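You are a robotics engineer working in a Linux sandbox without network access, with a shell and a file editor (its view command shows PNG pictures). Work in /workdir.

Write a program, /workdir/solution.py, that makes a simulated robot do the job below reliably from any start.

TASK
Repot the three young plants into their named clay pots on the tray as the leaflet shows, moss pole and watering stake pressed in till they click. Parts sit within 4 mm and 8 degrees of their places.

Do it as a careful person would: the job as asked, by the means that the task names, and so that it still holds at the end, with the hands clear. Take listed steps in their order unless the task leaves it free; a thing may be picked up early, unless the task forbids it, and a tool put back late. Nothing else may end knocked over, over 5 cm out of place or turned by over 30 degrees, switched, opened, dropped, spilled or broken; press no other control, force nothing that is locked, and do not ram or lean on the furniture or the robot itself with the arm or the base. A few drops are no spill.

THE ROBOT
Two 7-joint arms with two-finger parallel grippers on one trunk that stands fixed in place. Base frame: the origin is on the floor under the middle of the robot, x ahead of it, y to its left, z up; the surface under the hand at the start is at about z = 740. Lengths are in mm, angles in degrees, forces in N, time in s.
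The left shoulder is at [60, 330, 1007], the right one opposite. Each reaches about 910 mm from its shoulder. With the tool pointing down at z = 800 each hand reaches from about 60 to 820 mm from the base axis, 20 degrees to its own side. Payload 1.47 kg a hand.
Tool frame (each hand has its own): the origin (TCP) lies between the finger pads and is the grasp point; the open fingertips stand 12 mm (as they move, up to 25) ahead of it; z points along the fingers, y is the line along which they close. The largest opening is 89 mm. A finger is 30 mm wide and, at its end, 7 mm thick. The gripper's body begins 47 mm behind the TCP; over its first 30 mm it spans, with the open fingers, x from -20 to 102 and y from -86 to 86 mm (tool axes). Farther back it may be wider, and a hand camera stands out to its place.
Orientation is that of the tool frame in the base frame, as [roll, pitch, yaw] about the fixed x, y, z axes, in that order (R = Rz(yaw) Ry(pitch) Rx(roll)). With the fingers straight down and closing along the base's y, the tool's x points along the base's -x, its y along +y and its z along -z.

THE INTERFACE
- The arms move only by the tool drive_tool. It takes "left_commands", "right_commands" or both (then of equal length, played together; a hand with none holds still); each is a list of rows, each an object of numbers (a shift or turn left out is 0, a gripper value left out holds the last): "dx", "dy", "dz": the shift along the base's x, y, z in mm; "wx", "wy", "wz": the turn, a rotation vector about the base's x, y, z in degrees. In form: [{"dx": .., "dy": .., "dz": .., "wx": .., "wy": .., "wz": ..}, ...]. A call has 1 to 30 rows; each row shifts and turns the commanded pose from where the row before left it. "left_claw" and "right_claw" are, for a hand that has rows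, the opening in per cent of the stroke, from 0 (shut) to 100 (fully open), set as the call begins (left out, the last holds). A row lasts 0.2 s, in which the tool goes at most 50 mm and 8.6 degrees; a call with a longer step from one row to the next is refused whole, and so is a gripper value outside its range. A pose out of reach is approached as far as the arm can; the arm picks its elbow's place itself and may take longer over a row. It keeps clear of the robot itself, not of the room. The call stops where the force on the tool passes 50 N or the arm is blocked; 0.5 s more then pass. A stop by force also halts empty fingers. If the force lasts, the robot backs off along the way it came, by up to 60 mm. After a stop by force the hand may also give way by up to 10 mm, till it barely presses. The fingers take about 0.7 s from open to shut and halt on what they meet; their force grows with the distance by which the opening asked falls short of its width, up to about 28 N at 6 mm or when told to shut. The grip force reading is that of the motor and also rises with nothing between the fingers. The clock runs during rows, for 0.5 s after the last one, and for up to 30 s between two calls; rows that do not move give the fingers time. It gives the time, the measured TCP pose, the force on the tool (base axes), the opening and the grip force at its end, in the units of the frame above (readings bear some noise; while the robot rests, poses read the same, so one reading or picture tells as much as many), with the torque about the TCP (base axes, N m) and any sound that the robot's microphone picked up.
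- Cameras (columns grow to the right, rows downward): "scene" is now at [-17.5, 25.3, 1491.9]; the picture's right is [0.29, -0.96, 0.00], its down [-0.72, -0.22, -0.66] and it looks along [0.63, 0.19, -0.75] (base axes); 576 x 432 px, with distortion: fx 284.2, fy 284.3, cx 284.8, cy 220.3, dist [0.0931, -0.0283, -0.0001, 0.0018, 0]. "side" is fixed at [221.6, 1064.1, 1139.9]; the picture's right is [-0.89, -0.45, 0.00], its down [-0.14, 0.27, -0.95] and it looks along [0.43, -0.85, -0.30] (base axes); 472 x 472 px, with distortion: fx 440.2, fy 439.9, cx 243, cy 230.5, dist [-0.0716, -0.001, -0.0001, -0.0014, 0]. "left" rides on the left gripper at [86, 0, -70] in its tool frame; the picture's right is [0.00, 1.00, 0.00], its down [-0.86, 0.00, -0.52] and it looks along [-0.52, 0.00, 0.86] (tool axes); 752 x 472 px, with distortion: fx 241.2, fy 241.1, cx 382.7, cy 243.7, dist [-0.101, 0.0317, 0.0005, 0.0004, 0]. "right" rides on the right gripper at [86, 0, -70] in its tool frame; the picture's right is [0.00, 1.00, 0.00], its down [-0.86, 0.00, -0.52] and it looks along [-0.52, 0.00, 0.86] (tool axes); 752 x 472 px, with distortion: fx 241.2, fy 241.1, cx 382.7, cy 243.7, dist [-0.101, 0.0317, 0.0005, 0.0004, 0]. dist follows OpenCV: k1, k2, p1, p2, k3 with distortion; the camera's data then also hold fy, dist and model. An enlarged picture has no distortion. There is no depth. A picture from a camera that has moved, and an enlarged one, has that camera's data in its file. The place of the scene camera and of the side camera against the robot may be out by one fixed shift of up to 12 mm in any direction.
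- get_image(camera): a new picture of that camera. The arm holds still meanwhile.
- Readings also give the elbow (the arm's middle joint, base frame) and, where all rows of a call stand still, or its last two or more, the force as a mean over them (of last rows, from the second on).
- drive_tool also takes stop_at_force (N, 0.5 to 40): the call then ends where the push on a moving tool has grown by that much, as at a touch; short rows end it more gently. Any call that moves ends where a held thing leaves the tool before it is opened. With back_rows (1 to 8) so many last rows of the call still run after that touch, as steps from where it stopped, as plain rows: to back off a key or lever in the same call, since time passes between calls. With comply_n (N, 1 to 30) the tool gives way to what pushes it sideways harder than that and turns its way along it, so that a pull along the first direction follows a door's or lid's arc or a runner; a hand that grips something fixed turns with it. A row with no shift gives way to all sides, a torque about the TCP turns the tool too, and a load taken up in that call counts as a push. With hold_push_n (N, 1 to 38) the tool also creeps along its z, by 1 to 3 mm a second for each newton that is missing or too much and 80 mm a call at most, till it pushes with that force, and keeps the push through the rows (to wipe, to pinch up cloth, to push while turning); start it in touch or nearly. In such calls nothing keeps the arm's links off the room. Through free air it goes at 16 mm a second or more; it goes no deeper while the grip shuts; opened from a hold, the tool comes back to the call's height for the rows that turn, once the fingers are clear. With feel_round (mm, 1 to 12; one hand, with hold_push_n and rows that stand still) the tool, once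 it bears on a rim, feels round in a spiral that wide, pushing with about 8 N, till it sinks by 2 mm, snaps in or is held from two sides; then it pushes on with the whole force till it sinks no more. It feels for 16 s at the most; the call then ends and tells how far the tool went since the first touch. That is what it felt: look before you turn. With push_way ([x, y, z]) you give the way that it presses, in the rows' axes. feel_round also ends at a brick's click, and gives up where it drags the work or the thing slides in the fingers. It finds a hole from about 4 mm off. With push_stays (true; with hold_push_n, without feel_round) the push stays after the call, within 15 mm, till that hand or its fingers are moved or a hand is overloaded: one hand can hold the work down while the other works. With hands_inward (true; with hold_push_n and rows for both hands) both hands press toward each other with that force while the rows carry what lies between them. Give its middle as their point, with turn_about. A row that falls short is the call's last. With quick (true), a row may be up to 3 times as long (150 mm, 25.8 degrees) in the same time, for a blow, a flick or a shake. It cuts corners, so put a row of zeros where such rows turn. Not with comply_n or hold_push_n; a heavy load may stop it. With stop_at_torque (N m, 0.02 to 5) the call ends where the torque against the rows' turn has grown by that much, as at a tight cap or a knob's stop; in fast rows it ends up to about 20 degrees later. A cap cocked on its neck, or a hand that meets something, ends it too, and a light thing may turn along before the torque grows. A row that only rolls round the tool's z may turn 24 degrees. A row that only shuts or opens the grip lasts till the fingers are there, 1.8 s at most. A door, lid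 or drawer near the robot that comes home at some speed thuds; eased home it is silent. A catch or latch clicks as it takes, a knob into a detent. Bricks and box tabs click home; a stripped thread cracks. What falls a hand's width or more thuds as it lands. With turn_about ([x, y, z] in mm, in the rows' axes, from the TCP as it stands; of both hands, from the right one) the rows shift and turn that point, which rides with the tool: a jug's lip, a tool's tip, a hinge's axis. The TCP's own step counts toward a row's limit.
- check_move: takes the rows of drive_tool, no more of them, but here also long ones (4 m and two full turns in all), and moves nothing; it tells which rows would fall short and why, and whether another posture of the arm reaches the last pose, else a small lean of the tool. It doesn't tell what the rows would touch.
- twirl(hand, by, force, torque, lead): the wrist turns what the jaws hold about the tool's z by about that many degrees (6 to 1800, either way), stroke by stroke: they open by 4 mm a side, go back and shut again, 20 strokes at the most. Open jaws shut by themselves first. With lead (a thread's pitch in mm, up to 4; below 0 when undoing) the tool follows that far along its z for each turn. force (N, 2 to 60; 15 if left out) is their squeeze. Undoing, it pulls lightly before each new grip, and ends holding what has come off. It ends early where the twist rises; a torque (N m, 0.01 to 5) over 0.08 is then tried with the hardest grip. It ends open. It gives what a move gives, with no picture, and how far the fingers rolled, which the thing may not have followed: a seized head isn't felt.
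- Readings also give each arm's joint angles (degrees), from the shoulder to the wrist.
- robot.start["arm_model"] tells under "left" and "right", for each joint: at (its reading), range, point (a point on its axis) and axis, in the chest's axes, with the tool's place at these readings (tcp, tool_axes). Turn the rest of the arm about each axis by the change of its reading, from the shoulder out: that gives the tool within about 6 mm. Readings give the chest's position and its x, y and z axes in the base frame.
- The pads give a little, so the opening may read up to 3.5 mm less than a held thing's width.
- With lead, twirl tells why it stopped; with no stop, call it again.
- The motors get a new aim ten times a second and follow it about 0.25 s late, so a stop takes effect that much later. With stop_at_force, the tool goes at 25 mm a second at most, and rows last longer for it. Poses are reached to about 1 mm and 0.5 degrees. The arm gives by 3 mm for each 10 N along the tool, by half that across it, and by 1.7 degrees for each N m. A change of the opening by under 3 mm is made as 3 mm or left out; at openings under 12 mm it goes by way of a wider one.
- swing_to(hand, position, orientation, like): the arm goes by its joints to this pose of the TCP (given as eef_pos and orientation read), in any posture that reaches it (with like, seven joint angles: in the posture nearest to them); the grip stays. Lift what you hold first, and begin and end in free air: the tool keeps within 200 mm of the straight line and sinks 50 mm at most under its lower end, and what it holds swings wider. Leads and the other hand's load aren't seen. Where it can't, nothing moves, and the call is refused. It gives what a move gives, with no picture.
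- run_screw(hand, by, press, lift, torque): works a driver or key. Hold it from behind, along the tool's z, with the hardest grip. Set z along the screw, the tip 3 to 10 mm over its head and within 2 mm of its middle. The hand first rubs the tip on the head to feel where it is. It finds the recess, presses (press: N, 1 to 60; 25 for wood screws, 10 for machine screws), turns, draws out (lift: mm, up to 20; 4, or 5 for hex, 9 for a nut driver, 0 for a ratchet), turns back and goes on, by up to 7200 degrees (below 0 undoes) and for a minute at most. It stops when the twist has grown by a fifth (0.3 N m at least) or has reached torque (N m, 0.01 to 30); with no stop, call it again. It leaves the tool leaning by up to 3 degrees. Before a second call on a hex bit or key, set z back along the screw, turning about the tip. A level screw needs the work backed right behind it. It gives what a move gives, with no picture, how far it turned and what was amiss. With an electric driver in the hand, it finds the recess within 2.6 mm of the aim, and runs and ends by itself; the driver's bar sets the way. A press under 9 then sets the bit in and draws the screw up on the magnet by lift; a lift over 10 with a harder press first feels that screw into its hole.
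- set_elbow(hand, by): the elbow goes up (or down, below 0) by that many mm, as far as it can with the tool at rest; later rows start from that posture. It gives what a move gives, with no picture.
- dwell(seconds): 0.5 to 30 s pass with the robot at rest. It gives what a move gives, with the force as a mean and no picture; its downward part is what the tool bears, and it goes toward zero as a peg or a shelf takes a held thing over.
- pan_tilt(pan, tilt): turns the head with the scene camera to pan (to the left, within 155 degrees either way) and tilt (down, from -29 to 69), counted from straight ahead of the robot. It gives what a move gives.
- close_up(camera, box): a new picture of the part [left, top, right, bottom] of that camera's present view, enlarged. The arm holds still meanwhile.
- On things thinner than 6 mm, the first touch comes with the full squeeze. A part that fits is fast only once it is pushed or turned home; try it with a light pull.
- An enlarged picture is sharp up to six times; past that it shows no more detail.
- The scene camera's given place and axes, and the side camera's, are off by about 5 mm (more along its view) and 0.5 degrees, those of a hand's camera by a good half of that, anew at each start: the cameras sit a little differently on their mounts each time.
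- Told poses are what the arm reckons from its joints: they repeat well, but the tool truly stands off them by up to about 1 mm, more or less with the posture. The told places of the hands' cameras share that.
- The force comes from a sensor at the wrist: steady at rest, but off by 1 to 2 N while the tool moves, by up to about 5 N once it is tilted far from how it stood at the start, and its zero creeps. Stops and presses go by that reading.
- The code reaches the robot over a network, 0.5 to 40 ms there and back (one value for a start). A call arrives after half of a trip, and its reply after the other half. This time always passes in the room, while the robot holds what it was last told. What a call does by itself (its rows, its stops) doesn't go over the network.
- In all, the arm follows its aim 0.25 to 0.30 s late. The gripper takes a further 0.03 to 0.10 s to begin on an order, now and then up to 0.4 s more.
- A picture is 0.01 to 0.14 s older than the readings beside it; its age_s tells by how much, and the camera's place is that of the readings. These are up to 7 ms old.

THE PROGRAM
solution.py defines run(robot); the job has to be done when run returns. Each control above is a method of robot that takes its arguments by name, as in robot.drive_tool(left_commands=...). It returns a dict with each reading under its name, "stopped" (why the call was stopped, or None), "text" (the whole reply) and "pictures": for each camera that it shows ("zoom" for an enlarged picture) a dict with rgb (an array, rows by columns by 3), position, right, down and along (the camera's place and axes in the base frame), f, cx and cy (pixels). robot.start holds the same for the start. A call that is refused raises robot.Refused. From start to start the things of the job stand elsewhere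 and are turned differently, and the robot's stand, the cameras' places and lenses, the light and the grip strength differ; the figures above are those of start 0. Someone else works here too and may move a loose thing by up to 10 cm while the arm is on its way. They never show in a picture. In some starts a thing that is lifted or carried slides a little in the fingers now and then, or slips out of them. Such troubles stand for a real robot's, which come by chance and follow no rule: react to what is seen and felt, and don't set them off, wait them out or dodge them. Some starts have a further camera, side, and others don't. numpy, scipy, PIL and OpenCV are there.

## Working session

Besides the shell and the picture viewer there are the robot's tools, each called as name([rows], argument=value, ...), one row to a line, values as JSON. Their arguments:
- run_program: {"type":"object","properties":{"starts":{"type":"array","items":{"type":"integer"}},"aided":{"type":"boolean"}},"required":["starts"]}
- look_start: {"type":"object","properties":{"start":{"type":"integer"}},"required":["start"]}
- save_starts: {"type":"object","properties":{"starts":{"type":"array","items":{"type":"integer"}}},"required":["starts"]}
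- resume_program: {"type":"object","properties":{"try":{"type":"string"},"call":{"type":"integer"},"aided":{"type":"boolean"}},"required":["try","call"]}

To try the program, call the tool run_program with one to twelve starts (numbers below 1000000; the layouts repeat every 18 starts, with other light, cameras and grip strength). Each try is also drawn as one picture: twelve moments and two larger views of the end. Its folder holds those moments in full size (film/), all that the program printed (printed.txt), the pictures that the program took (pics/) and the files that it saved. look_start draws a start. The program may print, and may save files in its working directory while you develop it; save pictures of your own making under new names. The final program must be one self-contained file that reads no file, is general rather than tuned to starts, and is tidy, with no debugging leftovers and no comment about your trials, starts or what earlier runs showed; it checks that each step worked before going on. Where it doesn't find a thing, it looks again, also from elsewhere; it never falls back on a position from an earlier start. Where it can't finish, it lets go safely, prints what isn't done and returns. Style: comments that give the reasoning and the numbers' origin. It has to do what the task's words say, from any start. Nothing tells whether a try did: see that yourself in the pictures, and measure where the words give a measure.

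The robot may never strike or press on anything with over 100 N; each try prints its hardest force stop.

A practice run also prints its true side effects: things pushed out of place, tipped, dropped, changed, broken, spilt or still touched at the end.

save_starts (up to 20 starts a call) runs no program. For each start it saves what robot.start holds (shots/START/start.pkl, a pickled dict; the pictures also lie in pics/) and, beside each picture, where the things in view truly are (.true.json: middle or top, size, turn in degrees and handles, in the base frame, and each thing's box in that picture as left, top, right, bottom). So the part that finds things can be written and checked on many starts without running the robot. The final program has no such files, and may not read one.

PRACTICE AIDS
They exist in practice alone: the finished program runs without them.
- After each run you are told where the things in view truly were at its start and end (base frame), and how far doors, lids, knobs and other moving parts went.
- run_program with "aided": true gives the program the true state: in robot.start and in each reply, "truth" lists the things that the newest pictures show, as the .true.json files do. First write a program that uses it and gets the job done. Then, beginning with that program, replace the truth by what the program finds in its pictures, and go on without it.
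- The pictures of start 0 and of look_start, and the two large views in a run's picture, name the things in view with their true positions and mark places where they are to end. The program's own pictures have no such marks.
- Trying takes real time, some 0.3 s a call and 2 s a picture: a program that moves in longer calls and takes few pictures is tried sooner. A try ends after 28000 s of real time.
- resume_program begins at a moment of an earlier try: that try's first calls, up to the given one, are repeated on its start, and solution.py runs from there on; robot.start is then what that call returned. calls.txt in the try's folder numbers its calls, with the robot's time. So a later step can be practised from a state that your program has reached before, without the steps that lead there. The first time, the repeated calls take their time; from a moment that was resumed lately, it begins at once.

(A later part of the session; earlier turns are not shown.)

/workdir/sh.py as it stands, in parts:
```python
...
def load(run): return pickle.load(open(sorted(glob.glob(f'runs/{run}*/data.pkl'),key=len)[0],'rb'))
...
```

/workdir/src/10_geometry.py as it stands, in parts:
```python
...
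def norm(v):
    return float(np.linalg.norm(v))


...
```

```bash
cd /workdir && cut -c1-190 runs/033_start42/log.txt | grep -v '^    \(entry\|grasp\)' | sed -n 1,175p
```

```text
=== survey c0 t0
   c13 t20 open [3, 4, 5, 6, 7, 8, 11, 10, 9, 12, 13] skew [96.1, 96.1, -13.9] ['err [0 1 0] y0', 'err [-1  3  0] y0', 'err [0 2 0] y0'] [[706, 134], [566, -174], [556, -35], [708, 437], [43
=== labels c19 t38 [-8, -84, 45] [82, 6, -45] unread 0
--- drain disc for the slate pot left az -30 tilt 54 t STOPOVER [560. 590.] c19 t38
    lift p9  m 0.86/34 [ 0.8 -0.2 -1.1] [ 0. -0.  0.]
  lifted c32 t67 op 12.0 gf 27.8
    load m 0.84  err [ 0 -1  1] y0
    feel 4.0 stop short [ 0.6 -0.5  8.8] F [-0.1  0.6  0.5] c39
    out p11 drain disc f ev 47 moved [ 0.3 -0.2] y-0 err [0 0 0] y0
--- terracotta pot left az -165 tilt 9 t final c42 t85
    lift p14  m 0.96/134 [-0.5 -1.   0.1] [ 0. -0. -0.]
  lifted c54 t106 op 11.2 gf 28.3
    near p15 tray ev 131 moved [ 1.5 -0.1] y-0 err [0 1 0] y0
    load m 0.94  err [ 1 -1  2] y1
    feel 4.0 stop short [ 0.3  0.2 11.2] F [-0.2  0.5 -1.5] c60
    out p16 terracotta p ev 144 moved [-0.5  1.6] y0 err [0 0 0] y-1
--- cream pot left az -150 tilt 9 t final c63 t120
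    lift p19  m 0.77/134 [ 0.9 -1.  -0.2] [ 0. -0. -0.]
  lifted c74 t137 op 10.8 gf 28.0
    near p20 tray ev 54 moved [ 0.3 -0.5] y0 err [0 0 0] y0
    load m 0.78  err [ 0 -1  1] y-1
    feel 4.0 stop short [0.4 0.1 9.4] F [ 0.2  0.4 -2.1] c80
    out p21 cream pot ev 144 moved [-0.1  2. ] y0 err [0 0 0] y-1
--- slate pot left az -150 tilt 9 t final c83 t152
    lift p24  m 0.86/135 [ 0.2 -1.1  3.5] [0. 0. 0.]
  lifted c93 t169 op 11.2 gf 29.0
    near p25 tray ev 52 moved [ 0. -0.] y-0 err [0 0 0] y0
    load m 0.85 SLID [ 0.3 -1.3  3.5] [0.1 0.2 0. ] err [0 0 2] y-1
    feel 4.0 stop short [0.6 1.  9. ] F [ 0.5  0.4 -1.5] c100
    out p26 slate pot ev 143 moved [-0.4 -0. ] y0 err [0 0 0] y-1
=== labels c113 t195 [1, 1, 2] [1, 1, 2] unread 0
--- drain disc for the terracotta pot left az 0 tilt 8 t final c113 t195
    lift p33  m 0.97/37 [ 0.5 -0.1 -0.4] [ 0. -0.  0.]
  lifted c123 t215 op 12.0 gf 28.1
    near p34 terracotta p ev 103 moved [ 0.3 -0. ] y0 err [0 0 0] y0
    load m 0.97  err [-1  0  1] y0
    near p35 terracotta p ev 123 moved [ 0.1 -0. ] y-0 err [1 0 0] y0
    load m 0.95  err [0 0 0] y0
    feel 4.0 free short [0.3 0.4 0.6] F [ 0.  -0.2  0.1] c131
    out p36 drain disc f ev 34 moved [-0.5  1. ] y1 err [-1  0  0] y0
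--- drain disc for the cream pot left az 0 tilt 8 t final c134 t232
    lift p39  m 0.97/37 [ 0.7 -0.1 -0.5] [0. 0. 0.]
  lifted c145 t251 op 12.0 gf 28.0
    near p40 cream pot ev 102 moved [ 0.9 -0.1] y-0 err [1 0 0] y0
    load m 0.97  err [0 0 0] y0
    near p41 cream pot ev 122 moved [ 0. -0.] y-0 err [1 0 0] y0
    load m 0.95  err [0 0 0] y0
    feel 4.0 free short [-0.2 -0.1 -0.5] F [ 0.2  0.2 -0.1] c151
    out p42 drain disc f ev 32 moved [ 0.3 -0. ] y0 err [0 0 0] y0
--- drain disc for the slate pot left az 0 tilt 15 t final c154 t266
    lift p45  m 0.97/36 [ 0.8  0.  -0.6] [-0.  0. -0.]
  lifted c165 t284 op 12.0 gf 28.0
   STOP 167 stopped in row 8 (left hand): the held thing left the tool; the commanded pose is now the measured one
!!! TROUBLE the drain disc for the slate pot slipped out of the fingers c167 t290
=== survey c168 t290
   c179 t307 open [11, 10, 9, 12, 13] skew [96.3, 96.3, -13.7] ['err [0 1 0] y0', 'err [-1  3  0] y0', 'err [0 2 0] y0'] [[708, 133], [566, -174], [556, -35], [709, 270], [709, 135], [708, -
--- elephant ear left az -81 tilt 59 t final c179 t307
    lift p52  m 0.82/231 [-0.8 -0.8  0.7] [ 1. -0.  0.]
  lifted c191 t340 op 19.6 gf 27.6
    near p53 slate pot ev 0 moved [0. 0.] y0 err [0 0 0] y1
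    near p53 tray ev 0 moved [0. 0.] y0 err [0 0 0] y0
    load m 0.80 SLID [-0.9 -0.5  9.1] [-2.2  3.4  1.3] err [ 4 -7  2] y0 TILT 4
    near p54 slate pot ev 51 moved [0.  0.1] y0 err [0 1 0] y1
    load m 0.76  err [ 0 -1 -1] y0
    feel 4.0 free short [ 0.2 -0.5 -0. ] F [ 0.3  0.1 -0.1] c199
    near p55 slate pot ev 0 moved [0. 0.] y0 err [0 1 0] y1
    near p55 tray ev 0 moved [0. 0.] y0 err [0 0 0] y0
    load m 0.81  err [ 3 -8  4] y1 TILT 6
    near p56 slate pot ev 49 moved [-0.   0.2] y0 err [0 1 0] y1
    load m 0.78  err [ 0 -1  1] y1 TILT 2
    feel 4.0 free short [-0.1  0.6  1.9] F [0.3 1.5 1.2] c205
!!! TROUBLE the elephant ear does not go into its place c206 t376
    load m 0.84  err [ 0 -7  3] y1 TILT 5
    load m 0.85  err [-1  0  2] y2 TILT 2
    feel 4.0 stop short [ 0.3 -0.2  9.5] F [-0.1  0.1  0.5] c216
    out p59 elephant ear ev 280 moved [-0.2 -2.8] y-1 err [0 1 0] y0
=== survey c221 t401
   c232 t419 open [11, 10, 9, 12, 13] skew [96.3, 96.3, -15.0] ['err [0 1 0] y0', 'err [-1  3  0] y0', 'err [0 1 0] y0'] [[708, 133], [566, -174], [556, -35], [709, 270], [709, 135], [708, 0
--- elephant ear left az -81 tilt 30  final c232 t419
    lift p65  m 0.74/169 [-0.9 -0.2  1.9] [-0.  0. -1.]
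  lifted c243 t454 op 19.6 gf 28.1
    near p66 slate pot ev 90 moved [-0.  -0.7] y-0 err [0 1 0] y2
    load m 0.79 SLID [ 0.1 -0.6  8.6] [ 0.1 -0.9 -0.8] err [ 2 -2 -1] y0
    near p67 slate pot ev 84 moved [-0.1  0.2] y-0 err [0 1 0] y2
    load m 0.75  err [ 1  0 -2] y0
    feel 4.0 free short [ 0.2 -0.4 -0.1] F [ 0.3  0.2 -1.7] c252
    near p68 slate pot ev 88 moved [0.2 0.1] y-0 err [0 1 0] y2
    load m 0.78  err [ 1 -3 -1] y0
    near p69 slate pot ev 82 moved [-0.1 -0.3] y-0 err [0 1 0] y2
    load m 0.76  err [ 1 -1 -2] y0
    feel 4.0 free short [-0.2  0.3  0.6] F [ 0.5 -0.2 -1.5] c258
!!! TROUBLE the elephant ear does not go into its place c259 t492
    load m 0.77  err [ 1 -3 -1] y0
    load m 0.78  err [ 1 -1 -1] y0
    feel 4.0 stop short [ 0.7 -0.1  7.3] F [0.3 0.  0.1] c269
    out p72 elephant ear ev 208 moved [-0.4  1.9] y-1 err [0 1 0] y-1
=== survey c274 t517
   c285 t535 open [11, 10, 9, 12, 13] skew [96.3, 96.3, -16.2] ['err [0 1 0] y0', 'err [-1  3  0] y0', 'err [0 1 0] y-1'] [[708, 133], [566, -174], [556, -35], [709, 270], [709, 135], [708, 
--- elephant ear left az -81 tilt 59 t final c285 t535
    lift p78  m 0.82/228 [-0.6 -0.9  0.6] [ 0. -0.  0.]
  lifted c297 t572 op 19.6 gf 27.8
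    near p79 slate pot ev 0 moved [0. 0.] y0 err [0 1 0] y2
    near p79 tray ev 0 moved [0. 0.] y0 err [0 0 0] y0
    load m 0.82  err [0 1 1] y0
    near p80 slate pot ev 48 moved [-1.2  1.2] y-0 err [-1  2  0] y2
    load m 0.75  err [0 1 0] y0
    feel 4.0 free short [ 0.2 -0.3  1.1] F [ 1.1 -0.2  0.9] c305
    near p81 slate pot ev 0 moved [0. 0.] y0 err [-1  2  0] y2
    near p81 tray ev 0 moved [0. 0.] y0 err [0 0 0] y0
    load m 0.82  err [1 0 0] y0
    near p82 slate pot ev 44 moved [-1.9  1. ] y-0 err [-3  3  0] y2
    load m 0.76  err [1 1 1] y0
    feel 4.0 stop short [ 0.6 -0.2  1.2] F [ 0.8 -0.6  1.4] c312
    out p83 elephant ear ev 246 moved [-0.8  1.7] y0 err [-1  2  8] y0
--- money tree left az -59 tilt 39  STOPOVER [560. 100.] c317 t612
    lift p86 SLID! m 0.39/121 [ 1.8  0.6 -0.1] [1. 4. 2.]
    feel 3.0 free short [-0.1 -0.9 -0.2] F [ 0.2 -0.1 -1.1] c328
!!! TROUBLE the money tree did not come along as it was taken c330 t641
=== survey c332 t645
   c343 t665 open [10, 9, 12, 13] skew [96.3, 95.6, 1.2] ['err [0 1 0] y0', 'err [-1  2  0] y-1', 'err [-1  2  8] y1'] [[708, 133], [566, -174], [556, -35], [709, 270], [709, 135], [705, 1],
--- money tree left az -59 tilt 59 t STOPOVER [560. 100.] c343 t665
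    lift p92  m 0.84/173 [-0.9 -0.3 -1.8] [-1. -1.  0.]
  lifted c355 t704 op 18.8 gf 27.8
    load m 0.81  err [-1 -1  3] y-3
    feel 4.0 stop short [ 0.2 -0.3 11.2] F [-0.1 -0.2  0.3] c360
    out p94 money tree ev 243 moved [0.9 1.9] y3 err [0 1 0] y-1
--- money tree left az 45 tilt 74 t final c363 t719
    lift p97  m 0.49/145 [ 0.6 -1.3 -1.3] [ 1. -0.  1.]
  lifted c374 t738 op 18.0 gf 27.4
    near p98 cream pot ev 0 moved [0. 0.] y0 err [1 0 0] y0
    near p98 tray ev 0 moved [0. 0.] y0 err [0 0 0] y0
    load m 0.49  err [1 0 0] y0
    feel 6.0 stop short [-0.3 -0.9 18.5] F [ 0.1 -0.2  0.9] c378
    near p99 cream pot ev 0 moved [0. 0.] y0 err [1 0 0] y0
    near p99 tray ev 0 moved [0. 0.] y0 err [0 0 0] y0
    load m 0.49  err [1 0 0] y-1
    feel 6.0 stop short [ 1.3 -0.7 18.5] F [-0.2  0.1  0. ] c381
!!! TROUBLE the money tree does not go into its place c382 t755
    load m 0.49  err [0 0 0] y-1
    feel 4.0 stop short [0.6 0.  8.6] F [ 0.2  0.2 -1.2] c387
    out p101 money tree ev 248 moved [-1.   0.4] y0 err [0 1 0] y0
=== survey c390 t769
   c402 t789 open [10, 9, 12, 13] skew [96.3, 53.9, 1.5] ['err [0 1 0] y0', 'err [0 1 0] y0', 'err [-1  2  8] y1'] [[708, 133], [566, -174], [556, -35], [709, 270], [709, 135], [705, 1], [70
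--- money tree left az 45 tilt 74 t final c402 t789
    lift p107  m 0.51/145 [ 0.1 -1.1 -2.9] [ 0. -1.  1.]
  lifted c415 t826 op 18.0 gf 28.5
    near p108 cream pot ev 0 moved [0. 0.] y0 err [1 0 0] y0
    near p108 tray ev 0 moved [0. 0.] y0 err [0 0 0] y0
    load m 0.51  err [0 0 0] y0
    feel 6.0 stop short [-0.1 -0.8 11.5] F [ 0.4  0.1 -1.8] c419
    near p109 cream pot ev 0 moved [0. 0.] y0 err [1 0 0] y0
    near p109 tray ev 0 moved [0. 0.] y0 err [0 0 0] y0
    load m 0.46  err [1 0 0] y0
    feel 6.0 stop short [ 0.1 -2.3  8.4] F [ 0.  -0.5 -1.1] c422
!!! TROUBLE the money tree does not go into its place c423 t846
    load m 0.52  err [0 0 0] y0
    feel 4.0 stop short [ 1.  -0.   8.2] F [-0.5  0.  -1.2] c428
    out p111 money tree ev 254 moved [-0.4  0.2] y0 err [1 1 0] y0
=== survey c431 t860
   c443 t879 open [10, 9, 12, 13] skew [96.3, 54.2, 1.7] ['err [0 1 0] y0', 'err [1 1 0] y0', 'err [-1  2  8] y1'] [[708, 133], [566, -174], [556, -35], [709, 270], [709, 135], [705, 1], [70
--- money tree left az -14 tilt 59 t STOPOVER [560. 100.] c443 t879
    lift p117  m 0.67/187 [-0.8 -1.3 -1.1] [ 1. -1.  1.]
  lifted c454 t917 op 18.4 gf 27.5
    load m 0.63  err [ 2 -1  1] y-1
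    feel 4.0 stop short [0.8 0.1 9.2] F [-0.4  0.   0.2] c460
    out p119 money tree ev 304 moved [-0.9 -0.1] y0 err [0 0 0] y0
--- money tree right az 105 tilt 85 t final c463 t931
    lift p122  m 0.46/169 [-0.6  1.5 -3.2] [ 1. -1. -1.]
  lifted c477 t957 op 18.0 gf 27.4
    near p123 cream pot ev 0 moved [0. 0.] y0 err [1 0 0] y0
    near p123 tray ev 0 moved [0. 0.] y0 err [0 0 0] y0
    load m 0.46  err [ 2 -1  0] y1
    feel 6.0 stop short [ 1.  -0.3  7.7] F [ 0.3 -1.   0.5] c481
    near p124 cream pot ev 0 moved [0. 0.] y0 err [1 0 0] y0
    near p124 tray ev 0 moved [0. 0.] y0 err [0 0 0] y0
```

```bash
cd /workdir && cat cl.py | head -30; cat sh.py | head -40; python3 cl.py 033_start42 163 170 | cut -c1-250
```

```text
import pickle,sys,glob
C=pickle.load(open(glob.glob(f'runs/{sys.argv[1]}/data.pkl')[0],'rb'))['calls']
for i in range(int(sys.argv[2])-1,int(sys.argv[3])):
    c=C[i]; h=sys.argv[4] if len(sys.argv)>4 else 'left'
    a={k:(round(v,1) if isinstance(v,float) else v) for k,v in c['args'].items() if k not in('position','orientation','like')}
    if h+'_eef_pos' in c: print(i+1,c['name'][:5],c['hand'],a,'t',c['t'],c[h+'_eef_pos'],'F',c[h+'_contact_force'],'T',c[h+'_ft_torque'],'op',c[h+'_opening'],c[h+'_grasp_force'],(c['stopped'] or '')[:90])
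    else: print(i+1,c['name'],a)
from rectv import *
def load(run): return pickle.load(open(sorted(glob.glob(f'runs/{run}*/data.pkl'),key=len)[0],'rb'))
if __name__=='__main__':
    D=load(sys.argv[1])
    if len(sys.argv)==2:
        print([(i,d['tag'],d['cam'][0],d['thing']) for i,d in enumerate(D['data'])])
    else:
        ims=[]
        for i in sys.argv[2:]:
            d=D['data'][int(i)]; im=np.ascontiguousarray(d['pic']['rgb']).copy(); cv2.putText(im,f"{i} {d['tag']}",(5,18),0,.6,(255,255,0),2); ims.append(im)
        sheet('a.png',ims,2)
163 drive ['l'] {'stop_at_force': 14.0} t 283.6 [554.8, 586.8, 803.5] F [0.4, 0.1, -0.3] T [-0.02, 0.06, 0.01] op 12.0 27.3 
164 get_image {'camera': 'left'}
165 drive ['l'] {} t 284.9 [555.1, 586.9, 819.8] F [-0.4, 0.3, -0.5] T [-0.03, -0.07, -0.03] op 12.0 28.0 
166 drive ['l'] {} t 288.1 [628.9, 292.9, 946.0] F [0.0, 0.1, -0.5] T [-0.02, -0.01, -0.01] op 12.0 27.7 
167 drive ['l'] {} t 290.1 [678.1, 94.9, 919.0] F [-0.1, 0.4, -0.1] T [-0.07, -0.01, -0.02] op 0.0 22.7 stopped in row 8 (left hand): the held thing left the tool; the commanded pose is now the 
168 get_image {'camera': 'left'}
169 drive ['l'] {} t 292.2 [677.6, 95.4, 1130.1] F [-0.1, -0.2, -0.1] T [0.03, -0.02, 0.01] op 0.0 22.9 
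170 swing [] {'hand': 'left'} t 295.1 [500.9, 450.0, 1150.1] F [0.2, 0.4, 0.1] T [-0.05, 0.03, -0.02] op 0.0 23.0 
```

```bash
cd /workdir && python3 - <<'E'
import pickle
D=pickle.load(open('runs/033_start42/data.pkl','rb'))
for i in (165,166,167): print(D['calls'][i].get('text','')[:900]); print('--')
for i in range(45,50):
    d=D['data'][i]; print(i,d['tag'],d['call'],[(t['name'][:12],t['centre'],t['tilt']) for t in d['truth'] if 'disc' in t['name']])
E
python3 sh.py 033_start42 46 47 48 49
```

```text
t: 288.1
left_eef_pos: [628.9, 292.9, 946.0]
left_orientation: [-179.8, -16.0, 14.6]
left_contact_force: [0.0, 0.1, -0.5]
left_ft_torque: [-0.02, -0.01, -0.01]
left_opening: 12.0
left_grasp_force: 27.7
left_joint angles: [-0.4, 10.3, 6.0, 112.7, -9.8, 42.5, 26.4]
left_elbow: [164.1, 325.1, 1285.9]
right_eef_pos: [220.0, -799.6, 1130.1]
right_orientation: [160.2, 0.0, 25.0]
right_contact_force: [-0.4, -0.6, 0.1]
right_ft_torque: [0.09, -0.05, 0.03]
right_opening: 88.8
right_grasp_force: 0.0
right_joint angles: [-39.7, -13.6, -28.4, 109.2, -5.9, 63.0, -91.7]
right_elbow: [26.1, -333.9, 1303.1]
left joints allow a turn about the tool's z of: [210.0, -150.0]
chest position: [0.0, -0.2, 1006.8]
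chest axes: [[1.0, 0.0, 0.0], [0.0, 1.0, 0.0], [0.0, 0.0, 1.0]]
head pan, tilt: [11.9, 48.0]
--
t: 290.1
left_eef_pos: [678.1, 94.9, 919.0]
left_orientation: [179.9, -15.8, 4.8]
left_contact_force: [-0.1, 0.4, -0.1]
left_ft_torque: [-0.07, -0.01, -0.02]
left_opening: 0.0
left_grasp_force: 22.7
left_joint angles: [14.5, 30.0, 10.3, 89.0, -16.5, 48.4, 37.2]
left_elbow: [243.1, 272.9, 1235.0]
right_eef_pos: [220.0, -799.4, 1130.1]
right_orientation: [160.1, 0.0, 25.0]
right_contact_force: [-0.5, -0.4, 0.2]
right_ft_torque: [0.07, -0.05, 0.03]
right_opening: 88.8
right_grasp_force: 0.1
right_joint angles: [-39.7, -13.6, -28.3, 109.3, -5.9, 63.0, -91.7]
right_elbow: [26.1, -333.9, 1303.1]
left joints allow a turn about the tool's z of: [230.0, -170.0]
chest position: [-0.1, -0.1, 1006.8]
chest axes: [[1.0, 0.0, 0.0001], [0.0, 1.0, -0.0001], [-0.0001, 0.0001, 1.0]]
head pan, tilt: [11.9, 48.0]
stopped in row 8 (left hand): the held thing left the tool; the commanded pose is now the measu
--
taken
--
45 lift 164 [('drain disc', [709.0, 135.0, 764.0], 0), ('drain disc', [709.0, 271.0, 764.0], 0), ('drain disc', [561.0, 590.0, 775.0], 0)]
46 lift 168 [('drain disc', [706.0, 135.0, 764.0], 0), ('drain disc', [709.0, 271.0, 764.0], 0), ('drain disc', [713.0, 128.0, 783.0], 98)]
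47 over 172 [('drain disc', [706.0, 135.0, 764.0], 0), ('drain disc', [709.0, 271.0, 764.0], 0), ('drain disc', [713.0, 128.0, 783.0], 98)]
48 over 175 [('drain disc', [706.0, 135.0, 764.0], 0), ('drain disc', [709.0, 271.0, 764.0], 0), ('drain disc', [713.0, 128.0, 783.0], 98)]
49 over 179 [('drain disc', [706.0, 135.0, 764.0], 0), ('drain disc', [709.0, 271.0, 764.0], 0), ('drain disc', [713.0, 128.0, 783.0], 98)]
```

View /workdir/a.png

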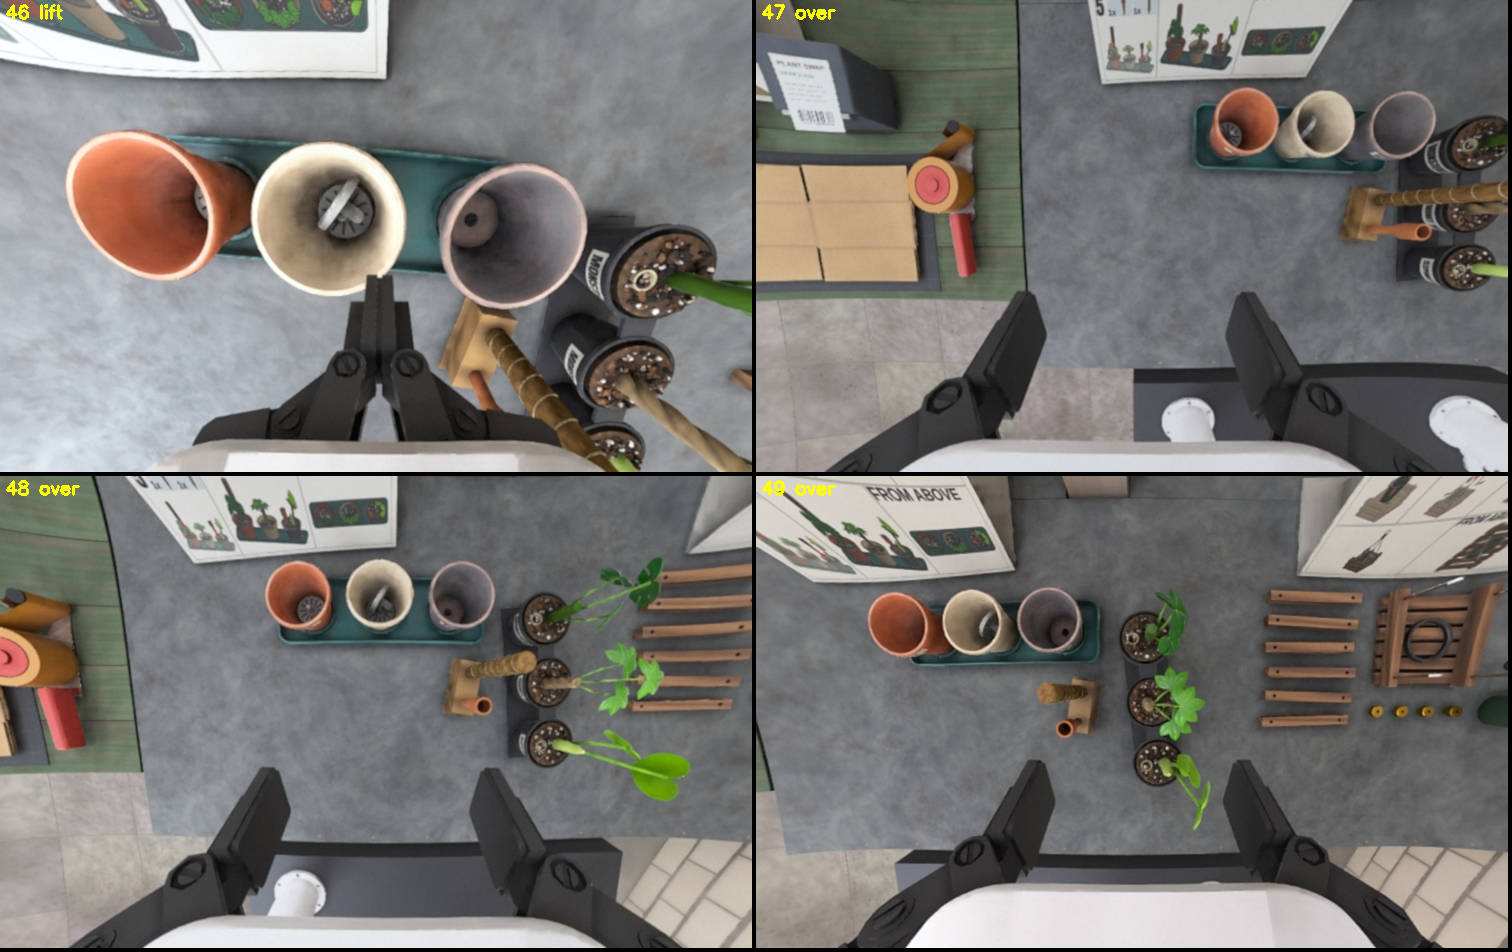

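```bash
cd /workdir && for f in runs/0{27,28,29,33}_*/log.txt; do [ -f $f ] && awk -v f=$(basename $(dirname $f)) '/^---/{h=$0} /SLID|TROUBLE/{print f" | "substr(h,5,42)" | "substr($0,1,100)}' $f; done | cut -c1-175 | head -150
```

```text
027_start1 | monstera left az 2 tilt 84 t final c230 t4 |     load SLID [3.  4.5 5.4] [-0.3  3.2 -2.9] err [-5 -6  6] y0 TILT 4
027_start1 | moss pole left az -59 tilt 45  final c255  |     load SLID [-0.4 -0.4 -6.2] [ 0.  0. -0.] err [ 0 -2 11] y0 TILT 2
027_start1 | watering stake left az -14 tilt 30  final  |     load SLID [ 6.1 -0.2 -1.6] [ 0.  0. -0.] err [-1  0  1] y0
027_start1 | watering stake left az -14 tilt 30  final  | !!! TROUBLE the left arm fell short c313 t581
027_start1 | watering stake right az -30 tilt 30  final |     load SLID [ 1.5  0.2 -2.2] [ 0.  0. -0.] err [0 0 0] y0
027_start1 | watering stake right az -30 tilt 30  final | !!! TROUBLE the right arm fell short c350 t653
027_start1 | watering stake right az -45 tilt 30  final |     load SLID [ 9.1  0.2 -4.2] [ 0.  0. -0.] err [ 1 -1  0] y0
027_start1 | watering stake right az -45 tilt 30  final | !!! TROUBLE the right arm fell short c393 t732
027_start1 | watering stake right az -59 tilt 30  final |     load SLID [ 5.9  0.  -4.8] [ 0.  0. -0.] err [ 5 -2  1] y0
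027_start1 | watering stake right az -59 tilt 30  final |     load SLID [ 3.4 -0.2 -2.3] [ 0.  0. -0.] err [ 1 -1  1] y0 TILT 2
027_start1 | watering stake right az -59 tilt 30  final | !!! TROUBLE the right arm fell short c435 t809
027_start14 | money tree right az -59 tilt 39  STOPOVER  |     load SLID [-2.7 -0.1  5.1] [-1.2 -1.3 -1.5] err [-4  0 -2] y2
027_start14 | money tree left az 45 tilt 74 t final c181 |     load SLID [-2.  -1.9 -3.8] [ 0.2 -1.3  0.8] err [-1  4 -1] y0
027_start14 | monstera right az -40 tilt 60 t STOPOVER [ |     load SLID [0.6 1.9 0.9] [-4.2  0.5  0.9] err [3 0 0] y-2
027_start14 | monstera left az -40 tilt 60 t STOPOVER [4 |     load SLID [-5.4  6.1  7.3] [-0.   2.1 -2.8] err [2 9 6] y1 TILT 4
027_start14 | monstera left az 44 tilt 85 t final c251 t |     load SLID [-0.3  7.8  0.7] [-1.7  0.1 -3.2] err [-6 -7  1] y-1 TILT 3
027_start14 | moss pole left az -45 tilt 45  final c293  |     load SLID [ 3.1 -0.9  5.5] [ 0.1  0.  -0.1] err [ 1 -1 -6] y0
027_start28 | monstera right az 44 tilt 75 t STOPOVER [  |     load SLID [3.  5.4 3.5] [ 2.7  0.9 -3.8] err [4 4 4] y-1 TILT 4
027_start28 | monstera left az 44 tilt 85 t final c260 t |     load SLID [1.3 7.9 1.1] [-0.   0.3 -3.5] err [-5 -7  3] y-1 TILT 4
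027_start28 | moss pole left az -45 tilt 45  final c281  |     load SLID [ 2.6 -0.5  4.3] [ 0.  0. -0.] err [ 1 -1 -4] y0
027_start28 | moss pole left az -45 tilt 45  final c281  | !!! TROUBLE the left arm fell short c314 t604
027_start28 | moss pole left az 14 tilt 45  final c325 t | !!! TROUBLE the left arm fell short c352 t686
027_start28 | moss pole left az -59 tilt 45  final c363  |     load SLID [ 4.6 -0.3  3.9] [ 0.  0. -0.] err [ 1 -2 -6] y0
027_start28 | moss pole left az -59 tilt 45  final c363  | !!! TROUBLE the left arm fell short c392 t772
027_start6 | money tree left az 45 tilt 74 t final c196 |     load SLID [ 3.4 -2.9  3.3] [0.5 1.7 1.3] err [ 6 -1  2] y1
027_start6 | monstera left az 44 tilt 85 t final c259 t | !!! TROUBLE no free way to carry the monstera c272 t512
027_start6 | moss pole left az -45 tilt 45  final c333  |     load SLID [ 3.  -0.1  3.2] [ 0.  0. -0.] err [ 0  2 -5] y0
027_start6 | moss pole left az -45 tilt 45  final c333  | !!! TROUBLE the left arm fell short c364 t695
027_start6 | moss pole left az 14 tilt 45  final c375 t | !!! TROUBLE the left arm fell short c404 t778
027_start6 | moss pole left az -30 tilt 45  final c415  | !!! TROUBLE the left arm fell short c444 t864
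028_start1 | terracotta pot left az -135 tilt 9 t final |     load SLID [ 1.1 -0.6  4.1] [-0.1  0.1  0. ] err [0 1 2] y-2
028_start1 | elephant ear left az -81 tilt 59 t final c | !!! TROUBLE the elephant ear does not go into its place c164 t306
028_start1 | elephant ear left az -81 tilt 59 t final c | !!! TROUBLE the elephant ear does not go into its place c171 t318
028_start1 | moss pole left az -59 tilt 45  final c312  |     load SLID [-1.5 -1.1  1.2] [ 0.2  0.1 -0.2] err [ 0 -1  1] y0
028_start1 | money tree left az 119 tilt 85 t final c38 | !!! TROUBLE the money tree is not where it was c390 t784
028_start1 | watering stake right az -45 tilt 30  final | !!! TROUBLE not to be found: money tree c435 t888
028_start1 | watering stake right az -45 tilt 30  final | !!! TROUBLE not to be found: money tree c463 t991
028_start1 | watering stake right az -45 tilt 30  final | !!! TROUBLE not to be found: money tree c491 t1093
028_start28 | cream pot left az -150 tilt 9 t final c37  |     load SLID [ 0.9 -1.8  2.4] [ 0.2 -0.1 -0. ] err [0 1 2] y2
028_start28 | slate pot left az -152 tilt 17 t final c53 |     load SLID [ 4.4 -0.8 -2.1] [-0. -0. -0.] err [0 1 5] y-5 TILT 3
028_start28 | drain disc for the cream pot left az 0 til |     load SLID [-0.5 -0.6  2.5] [ 0. -0. -0.] err [1 1 1] y3
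028_start28 | elephant ear left az -81 tilt 30  final c1 |     load SLID [ 0.7 -1.   6.2] [ 0.2 -1.1  0. ] err [ 1 -3  0] y0
028_start28 | money tree left az 45 tilt 74 t final c201 | !!! TROUBLE the money tree slipped out of the fingers c214 t404
028_start28 | money tree left az 45 tilt 74 t final c201 | !!! TROUBLE not to be found: money tree c244 t481
028_start28 | money tree left az 45 tilt 74 t final c201 | !!! TROUBLE not to be found: money tree c272 t584
028_start28 | money tree left az 45 tilt 74 t final c201 | !!! TROUBLE not to be found: money tree c300 t691
028_start29 | drain disc for the terracotta pot left az  |     load SLID [ 2.2 -0.3 -1.5] [0. 0. 0.] err [1 0 2] y-1
028_start29 | elephant ear left az -81 tilt 59 t final c |     load SLID [-2.  -1.3  4.1] [-0.9  1.2  1.3] err [ 3 -1  0] y0
028_start29 | monstera left az -90 tilt 45 t STOPOVER [5 |     load SLID [-4.7 -0.8  3. ] [ 0.3 -3.4  0.1] err [ 0 -6  0] y0 TILT 3
028_start29 | monstera left az 44 tilt 85 t final c252 t |     load SLID [ 0.2  5.  -0.3] [-0.5 -0.1 -2. ] err [-5 -4  2] y-1 TILT 2
028_start29 | moss pole left az -75 tilt 45  final c276  |     load SLID [-1.9  0.3  2.4] [-0.1 -0.   0.1] err [ 2 -2  0] y0
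028_start29 | watering stake left az -30 tilt 74  final  |     load SLID [-0.6  0.6  4. ] [-0.2 -0.6  0.1] err [1 1 0] y0
028_start29 | money tree left az 119 tilt 85 t final c34 | !!! TROUBLE the left arm was stopped: stopped in row 7 (left hand): the force on the tool passed its
028_start6 | drain disc for the terracotta pot left az  | !!! TROUBLE the drain disc for the terracotta pot is not where it was c104 t198
028_start6 | money tree left az 45 tilt 74 t final c218 |     load SLID [ 3.2 -3.4  3. ] [0.7 1.6 1.3] err [ 7 -1  2] y1
028_start6 | moss pole left az -45 tilt 45  final c322  |     load SLID [-1.3  0.8  1.6] [-0.1 -0.3  0.1] err [1 0 0] y0
028_start6 | money tree left az 119 tilt 85 t final c38 | !!! TROUBLE the left arm was stopped: stopped in row 7 (left hand): the force on the tool passed its
028_start6 | watering stake right az -45 tilt 30  final | !!! TROUBLE the left arm fell short c388 t774
028_start6 | money tree left az 119 tilt 85 t final c41 | !!! TROUBLE the money tree is not where it was c417 t841
029_start28 | elephant ear left az -81 tilt 30  final c1 | !!! TROUBLE the elephant ear slipped out of the fingers c173 t310
029_start28 | money tree right az 0 tilt 74 t STOPOVER [ |     lift p63 SLID! m 0.32/185 [-12.1   4.    1.1] [ 0. -1. -2.]
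029_start28 | money tree right az 0 tilt 74 t STOPOVER [ | !!! TROUBLE the money tree did not come along as it was taken c222 t431
029_start28 | monstera right az 44 tilt 75 t STOPOVER [  |     load m 0.68 SLID [2.5 4.2 3.1] [ 0.8  1.1 -2.2] err [4 5 4] y-1 TILT 3
029_start28 | monstera left az 44 tilt 85 t final c326 t |     load m 0.66 SLID [1.2 8.  1.3] [ 0.6  0.3 -3.6] err [-6 -8  4] y-1 TILT 4
029_start30 | cream pot left az -30 tilt 9  final c36 t8 |     load m 0.81 SLID [1.  1.1 2.3] [-0.1  0.2 -0. ] err [1 1 3] y1
029_start30 | elephant ear left az -81 tilt 30  final c1 |     load m 0.77 SLID [ 1.  -0.8  4.7] [ 0.5 -0.5 -0.1] err [ 0 -1  0] y-1
029_start30 | money tree left az -14 tilt 74 t STOPOVER  | !!! TROUBLE the money tree slipped out of the fingers c188 t342
029_start30 | money tree left az -14 tilt 74 t STOPOVER  | !!! TROUBLE not to be found: money tree c216 t415
029_start30 | money tree left az -14 tilt 74 t STOPOVER  | !!! TROUBLE not to be found: money tree c244 t517
029_start30 | money tree left az -14 tilt 74 t STOPOVER  | !!! TROUBLE not to be found: money tree c272 t623
029_start31 | slate pot left az -135 tilt 9 t final c57  |     load m 0.93 SLID [ 0.2 -1.1  4.9] [0.2 0.1 0. ] err [1 0 0] y-2
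029_start31 | elephant ear left az -20 tilt 72 t STOPOVE |     lift p46 SLID! m 0.28/184 [-0.6  5.3 -0.5] [-0. -0. -3.]
029_start31 | elephant ear left az -20 tilt 72 t STOPOVE | !!! TROUBLE the elephant ear did not come along as it was taken c159 t283
029_start31 | elephant ear left az -1 tilt 77 t STOPOVER |     load m 0.43 SLID [-13.4   0.4   4.1] [ 2.5 -0.7 -0.7] err [ 6  2 -4] y3 TILT 4
029_start31 | monstera left az 44 tilt 85 t final c307 t |     load m 0.68 SLID [2.4 9.4 1.2] [ 1.9  0.  -4.4] err [-6 -7  5] y-2 TILT 4
029_start31 | moss pole left az 0 tilt 45  final c334 t6 |     load m 0.91 SLID [ 3.  -2.1 -2.6] [ 0.4  1.3 -0.4] err [ 1 -1  0] y0
029_start31 | watering stake left az -75 tilt 15  final  |     load m 0.91 SLID [ 1.6 -1.  -1. ] [-0.3  0.4 -2.9] err [-1  1  0] y0
029_start32 | terracotta pot left az -60 tilt 9  final c | !!! TROUBLE the terracotta pot is not where it was c25 t64
029_start32 | cream pot left az 165 tilt 9  final c58 t1 |     load m 0.77 SLID [-2.   1.1  2.6] [ 0.  -0.1  0. ] err [0 1 2] y1 TILT 2
029_start32 | elephant ear left az -81 tilt 59 t final c |     load m 0.77 SLID [-3.2 -0.9  4.6] [-0.4  1.3  0.9] err [ 3 -1  0] y0 TILT 2
029_start32 | money tree right az -59 tilt 39  STOPOVER  |     lift p59 SLID! m 0.37/118 [ 1.5  0.4 -0.5] [1. 3. 1.]
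029_start32 | money tree right az -59 tilt 39  STOPOVER  | !!! TROUBLE the money tree did not come along as it was taken c203 t396
029_start32 | monstera right az -40 tilt 60 t STOPOVER [ | !!! TROUBLE the monstera is not where it was c284 t601
029_start32 | monstera right az -40 tilt 60 t STOPOVER [ | !!! TROUBLE not to be found: monstera c313 t681
029_start32 | monstera right az -40 tilt 60 t STOPOVER [ | !!! TROUBLE not to be found: monstera c341 t788
029_start32 | monstera right az -40 tilt 60 t STOPOVER [ | !!! TROUBLE not to be found: monstera c369 t893
029_start33 | slate pot left az -152 tilt 17 t final c56 |     load m 0.66 SLID [ 4.9 -1.1 -0.8] [-0. -0. -0.] err [2 2 4] y-4 TILT 4
029_start33 | watering stake left az -75 tilt 15  final  |     load m 0.93 SLID [ 1.4 -0.1 -1.4] [ 0.2 -0.3 -0.1] err [-2  1  1] y0
029_start34 | terracotta pot left az 0 tilt 9 t final c1 |     load m 0.95 SLID [-0.5 -0.9  2.8] [ 0.1 -0.2 -0. ] err [-1  0  0] y1
029_start34 | moss pole left az -59 tilt 45  final c252  |     load m 0.92 SLID [-1.3 -0.2  2. ] [ 0.  0. -0.] err [ 1 -2  0] y0
029_start34 | watering stake right az 0 tilt 30  final c |     load m 0.93 SLID [ 1.8 -0.   1.6] [ 0.2 -1.9 -0.2] err [ 2 -1  0] y0
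029_start35 | slate pot right az -32 tilt 17 t final c54 |     load m 0.70 SLID [ 6.4  0.  -2. ] [-0.1  0.  -0. ] err [-2  1  5] y-8 TILT 4
029_start35 | monstera right az 44 tilt 75 t STOPOVER [  |     load m 0.64 SLID [3.2 4.  5.6] [ 0.4  2.1 -2.3] err [0 8 4] y-1 TILT 3
029_start35 | monstera left az 44 tilt 85 t final c279 t |     load m 0.67 SLID [1.6 9.6 1.3] [ 0.4  0.4 -4.2] err [-6 -8  3] y-1 TILT 4
029_start35 | moss pole left az 14 tilt 45  final c302 t |     load m 0.93 SLID [ 2.5 -0.4 -1.1] [ 0.1  1.  -0. ] err [-1  0  0] y0
029_start35 | watering stake right az 29 tilt 30  final  |     load m 0.92 SLID [-2.4  0.4  2.2] [-0.2 -3.7  0.1] err [ 2 -1  0] y0
029_start35 | watering stake right az 29 tilt 30  final  |     load m 0.96 SLID [ 1.7 -0.3 -1.2] [-0.7  2.3 -2.5] err [-4  1  1] y0 TILT 4
029_start37 | cream pot left az -60 tilt 9  final c37 t8 |     load m 0.82 SLID [-1.5  1.5  2.6] [-0.1 -0.1  0. ] err [0 1 0] y3
029_start37 | monstera right az -40 tilt 60 t STOPOVER [ |     lift p63 SLID! m 0.54/240 [-14.4   5.3   9.1] [ 1. -1. -3.]
029_start37 | monstera right az -40 tilt 60 t STOPOVER [ | !!! TROUBLE the monstera did not come along as it was taken c231 t454
029_start37 | monstera left az 44 tilt 85 t final c285 t |     load m 0.66 SLID [0.5 9.5 0.9] [ 0.8 -0.1 -4.3] err [-7 -6  2] y0 TILT 4
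033_start30 | drain disc for the cream pot left az 59 ti | !!! TROUBLE the drain disc for the cream pot is not where it was c122 t217
033_start30 | moss pole left az -30 tilt 45  final c317  |     load m 0.91 SLID [ 7.2 -0.6  0.5] [ 0.1  0.8 -0.1] err [-1  2  0] y0
033_start30 | watering stake left az -59 tilt 15  final  |     load m 0.90 SLID [ 3.1  0.5 -2.3] [-0.2  0.2  0. ] err [-1  2  2] y0
033_start32 | money tree right az -59 tilt 39  STOPOVER  |     lift p52 SLID! m 0.36/116 [ 1.4 -0.2 -0.3] [1. 3. 1.]
033_start32 | money tree right az -59 tilt 39  STOPOVER  | !!! TROUBLE the money tree did not come along as it was taken c185 t332
033_start32 | monstera left az 44 tilt 85 t final c288 t |     load m 0.67 SLID [3.1 9.6 0.3] [ 1.8  0.  -4.4] err [-6 -7  4] y-1 TILT 4
033_start32 | moss pole left az -45 tilt 45  final c314  |     load m 0.87 SLID [ 3.5 -1.  -7.6] [ 0.3  1.8 -0.2] err [-6  1 11] y0
033_start32 | moss pole left az -45 tilt 45  final c314  |     load m 0.95 SLID [ 5.5  0.3 10.3] [-0. -0.  0.] err [0 0 0] y0 TILT 2
033_start32 | watering stake left az -75 tilt 15  final  |     load m 0.92 SLID [ 1.3  1.4 -1.4] [0.1 0.3 2.9] err [-1  1  1] y0
033_start38 | cream pot left az -150 tilt 9 t final c38  |     load m 0.81 SLID [ 1.1 -1.2  5. ] [ 0.1 -0.2 -0. ] err [-1  1  0] y-4
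033_start38 | slate pot left az -57 tilt 17 t final c58  |     load m 0.76 SLID [ 6.2  1.  -1.8] [0. 0. 0.] err [ 0 -1  4] y5 TILT 4
033_start38 | drain disc for the terracotta pot left az  |     load m 0.94 SLID [-3.9 -0.1  5.1] [0. 0. 0.] err [-4  1 -2] y-2
033_start38 | monstera right az 44 tilt 85 t STOPOVER [  |     lift p69 SLID! m 0.19/115 [ 0.2  1.2 -3.3] [ 2. -2. -1.]
033_start38 | monstera right az 44 tilt 85 t STOPOVER [  | !!! TROUBLE the monstera did not come along as it was taken c269 t456
033_start38 | moss pole left az 0 tilt 45  final c350 t6 |     load m 0.87 SLID [ 3.1 -2.  -1.6] [ 0.4  0.4 -0.4] err [ 1 -1 -1] y0
033_start39 | elephant ear left az -20 tilt 72 t STOPOVE |     load m 0.75 SLID [0.6 5.5 4.6] [ 0.2  1.5 -2.7] err [ 4 -6  0] y0 TILT 2
033_start39 | money tree right az 45 tilt 74 t STOPOVER  | !!! TROUBLE the money tree is not where it was c216 t378
033_start39 | monstera right az 44 tilt 85 t STOPOVER [4 |     load m 0.68 SLID [0.7 4.5 1.2] [ 0.8  0.2 -2.2] err [5 1 3] y-1 TILT 3
033_start39 | monstera left az 44 tilt 85 t final c324 t |     load m 0.71 SLID [ 1.5 10.2  1.2] [ 1.3  0.3 -4.5] err [-7 -8  5] y-1 TILT 5
033_start39 | moss pole left az -45 tilt 45  final c349  |     load m 0.93 SLID [ 6.5 -0.5 -5.1] [ 0.1  0.6 -0.3] err [-1  0 -1] y0
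033_start39 | watering stake left az 0 tilt 30  final c3 |     load m 0.97 SLID [-2.1  0.3  2.2] [ 0.1 -2.4 -0.3] err [ 1  0 -1] y0
033_start40 | cream pot left az -167 tilt 17 t final c41 |     load m 0.73 SLID [ 6.4 -0.2 -1.8] [-0.1  0.  -0. ] err [2 1 6] y-6 TILT 4
033_start40 | money tree left az -90 tilt 39  STOPOVER [ | !!! TROUBLE the money tree is not where it was c192 t333
033_start40 | moss pole left az -59 tilt 45  final c319  |     load m 0.95 SLID [ 2.3 -1.4 -2. ] [ 0.3  1.2 -0.2] err [-2  1  0] y0
033_start41 | cream pot left az -60 tilt 9  final c37 t8 |     load m 0.83 SLID [-0.1  1.4  2.5] [-0.2  0.1 -0. ] err [-1  0  0] y1
033_start41 | drain disc for the terracotta pot left az  | !!! TROUBLE the drain disc for the terracotta pot is not where it was c93 t176
033_start41 | monstera right az 44 tilt 75 t STOPOVER [  |     load m 0.68 SLID [1.6 6.3 0.1] [ 0.1  0.2 -2.8] err [5 3 4] y-1 TILT 3
033_start41 | monstera left az 44 tilt 85 t final c294 t |     load m 0.68 SLID [1.1 8.7 1.1] [-0.1  0.4 -3.8] err [-7 -7  3] y-1 TILT 4
033_start41 | moss pole left az 29 tilt 45  final c318 t |     load m 0.90 SLID [-0.3 -0.3  3.8] [0.1 0.4 0. ] err [ 1  1 -1] y0
033_start42 | slate pot left az -150 tilt 9 t final c83  |     load m 0.85 SLID [ 0.3 -1.3  3.5] [0.1 0.2 0. ] err [0 0 2] y-1
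033_start42 | drain disc for the slate pot left az 0 til | !!! TROUBLE the drain disc for the slate pot slipped out of the fingers c167 t290
033_start42 | elephant ear left az -81 tilt 59 t final c |     load m 0.80 SLID [-0.9 -0.5  9.1] [-2.2  3.4  1.3] err [ 4 -7  2] y0 TILT 4
033_start42 | elephant ear left az -81 tilt 59 t final c | !!! TROUBLE the elephant ear does not go into its place c206 t376
033_start42 | elephant ear left az -81 tilt 30  final c2 |     load m 0.79 SLID [ 0.1 -0.6  8.6] [ 0.1 -0.9 -0.8] err [ 2 -2 -1] y0
033_start42 | elephant ear left az -81 tilt 30  final c2 | !!! TROUBLE the elephant ear does not go into its place c259 t492
033_start42 | money tree left az -59 tilt 39  STOPOVER [ |     lift p86 SLID! m 0.39/121 [ 1.8  0.6 -0.1] [1. 4. 2.]
033_start42 | money tree left az -59 tilt 39  STOPOVER [ | !!! TROUBLE the money tree did not come along as it was taken c330 t641
033_start42 | money tree left az 45 tilt 74 t final c363 | !!! TROUBLE the money tree does not go into its place c382 t755
033_start42 | money tree left az 45 tilt 74 t final c402 | !!! TROUBLE the money tree does not go into its place c423 t846
033_start42 | money tree right az 105 tilt 85 t final c4 |     load m 0.53 SLID [ 0.1  1.4 -4.8] [ 1.9 -3.2 -1.1] err [-4 -3  3] y2 TILT 3
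033_start42 | money tree right az 105 tilt 85 t final c4 | !!! TROUBLE the money tree does not go into its place c486 t977
033_start43 | drain disc for the cream pot left az -30 t |     load m 0.94 SLID [ 0.9 -0.2 -2.8] [0. 0. 0.] err [-1  0  3] y0
033_start43 | money tree left az 105 tilt 85 t final c20 |     load m 0.50 SLID [-0.7  0.5 -3.5] [ 3.4 -1.5 -0.7] err [-2 -2  0] y3
033_start43 | monstera right az 44 tilt 85 t STOPOVER [  |     load m 0.74 SLID [0.8 5.2 2.5] [ 0.6  0.7 -2.5] err [5 4 3] y0 TILT 3
033_start43 | monstera left az 44 tilt 85 t final c276 t |     load m 0.69 SLID [1.3 8.7 0.5] [ 0.3  0.1 -4. ] err [-6 -6  3] y-1 TILT 4
```

```bash
cd /workdir && cat > t61.py <<'E'
import pickle,sys,glob,numpy as np
for f in sorted(glob.glob('runs/%s*/data.pkl'%sys.argv[1])):
    D=pickle.load(open(f,'rb')); hist={}
    for i,d in enumerate(D['data']):
        pots={t['name'][:5]:t for t in d['truth'] if 'windowsill pot' in t['name']}
        for t in d['truth']:
            if 'disc' in t['name'] and t['centre'][2]>760 and t['centre'][2]<770:
                for n,p in pots.items():
                    o=np.array(t['centre'][:2])-p['centre'][:2]
                    if np.linalg.norm(o)<15:
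                        h=hist.setdefault(n,[]); e=(int(o[0]),int(o[1]))
                        if not h or h[-1][0]!=e: h.append((e,i,d['tag'],d['thing']))
    print(f.split('/')[1])
    for n,h in hist.items(): print('  ',n,' '.join('%s@%d/%s'%(e,i,k) for e,i,tag,k in h)[:200])
E
python3 t61.py 033; python3 - <<'E'
import pickle
D=pickle.load(open('/workdir/runs/033_start42/data.pkl','rb'))
print(D['data'][46]['truth'][:3])
E
```

```text
033_start30
   terra (1, 1)@31/6
   cream (4, 0)@42/7
   slate (2, -1)@48/8 (3, -1)@93/13
033_start32
   terra (2, 1)@31/6 (3, 0)@88/12 (3, 1)@94/13
   cream (1, 0)@37/7
   slate (1, 4)@43/8 (1, 3)@49/11 (2, 3)@94/13
033_start38
   terra (3, 0)@37/6 (4, 0)@88/9 (3, -1)@94/12
   cream (2, -1)@43/7
   slate (0, 0)@49/8
033_start39
   terra (1, 1)@31/6 (2, 1)@86/9
   cream (1, -2)@37/7
   slate (0, 0)@43/8 (1, 0)@54/11
033_start40
   terra (0, 0)@31/6 (1, 1)@81/9 (0, 1)@87/12
   cream (0, 3)@37/7
   slate (1, -1)@43/8 (0, -1)@49/11 (1, -1)@93/13
033_start41
   terra (0, 0)@36/6 (0, -2)@87/12
   cream (0, 2)@42/7 (-1, 2)@65/10
   slate (0, 0)@48/8 (-1, 0)@93/13
033_start42
   terra (1, 1)@36/6
   cream (1, 0)@42/7 (-2, 0)@46/8 (-3, 1)@100/10 (-4, 1)@109/10 (-5, 1)@124/10 (-4, 1)@125/10
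033_start43
   terra (0, 0)@31/6 (1, 0)@82/12
   cream (1, -1)@37/7 (-2, -1)@60/10
   slate (1, -1)@43/8 (1, 0)@49/11 (0, -1)@88/13
[{'name': 'windowsill tray', 'centre': [708.0, 133.0, 750.0], 'size': [410.0, 125.0, 20.0], 'yaw': -90.0, 'tilt': 0, 'foot_top_z': [740.0, 760.0]}, {'name': 'terracotta windowsill pot', 'centre': [708.0, 270.0, 794.0], 'size': [110.0, 110.0, 101.0], 'yaw': 91.0, 'tilt': 0, 'foot_top_z': [744.0, 845.0]}, {'name': 'drain disc', 'centre': [706.0, 135.0, 764.0], 'size': [56.0, 56.0, 31.0], 'yaw': -92.0, 'tilt': 0, 'foot_top_z': [749.0, 780.0]}]
```

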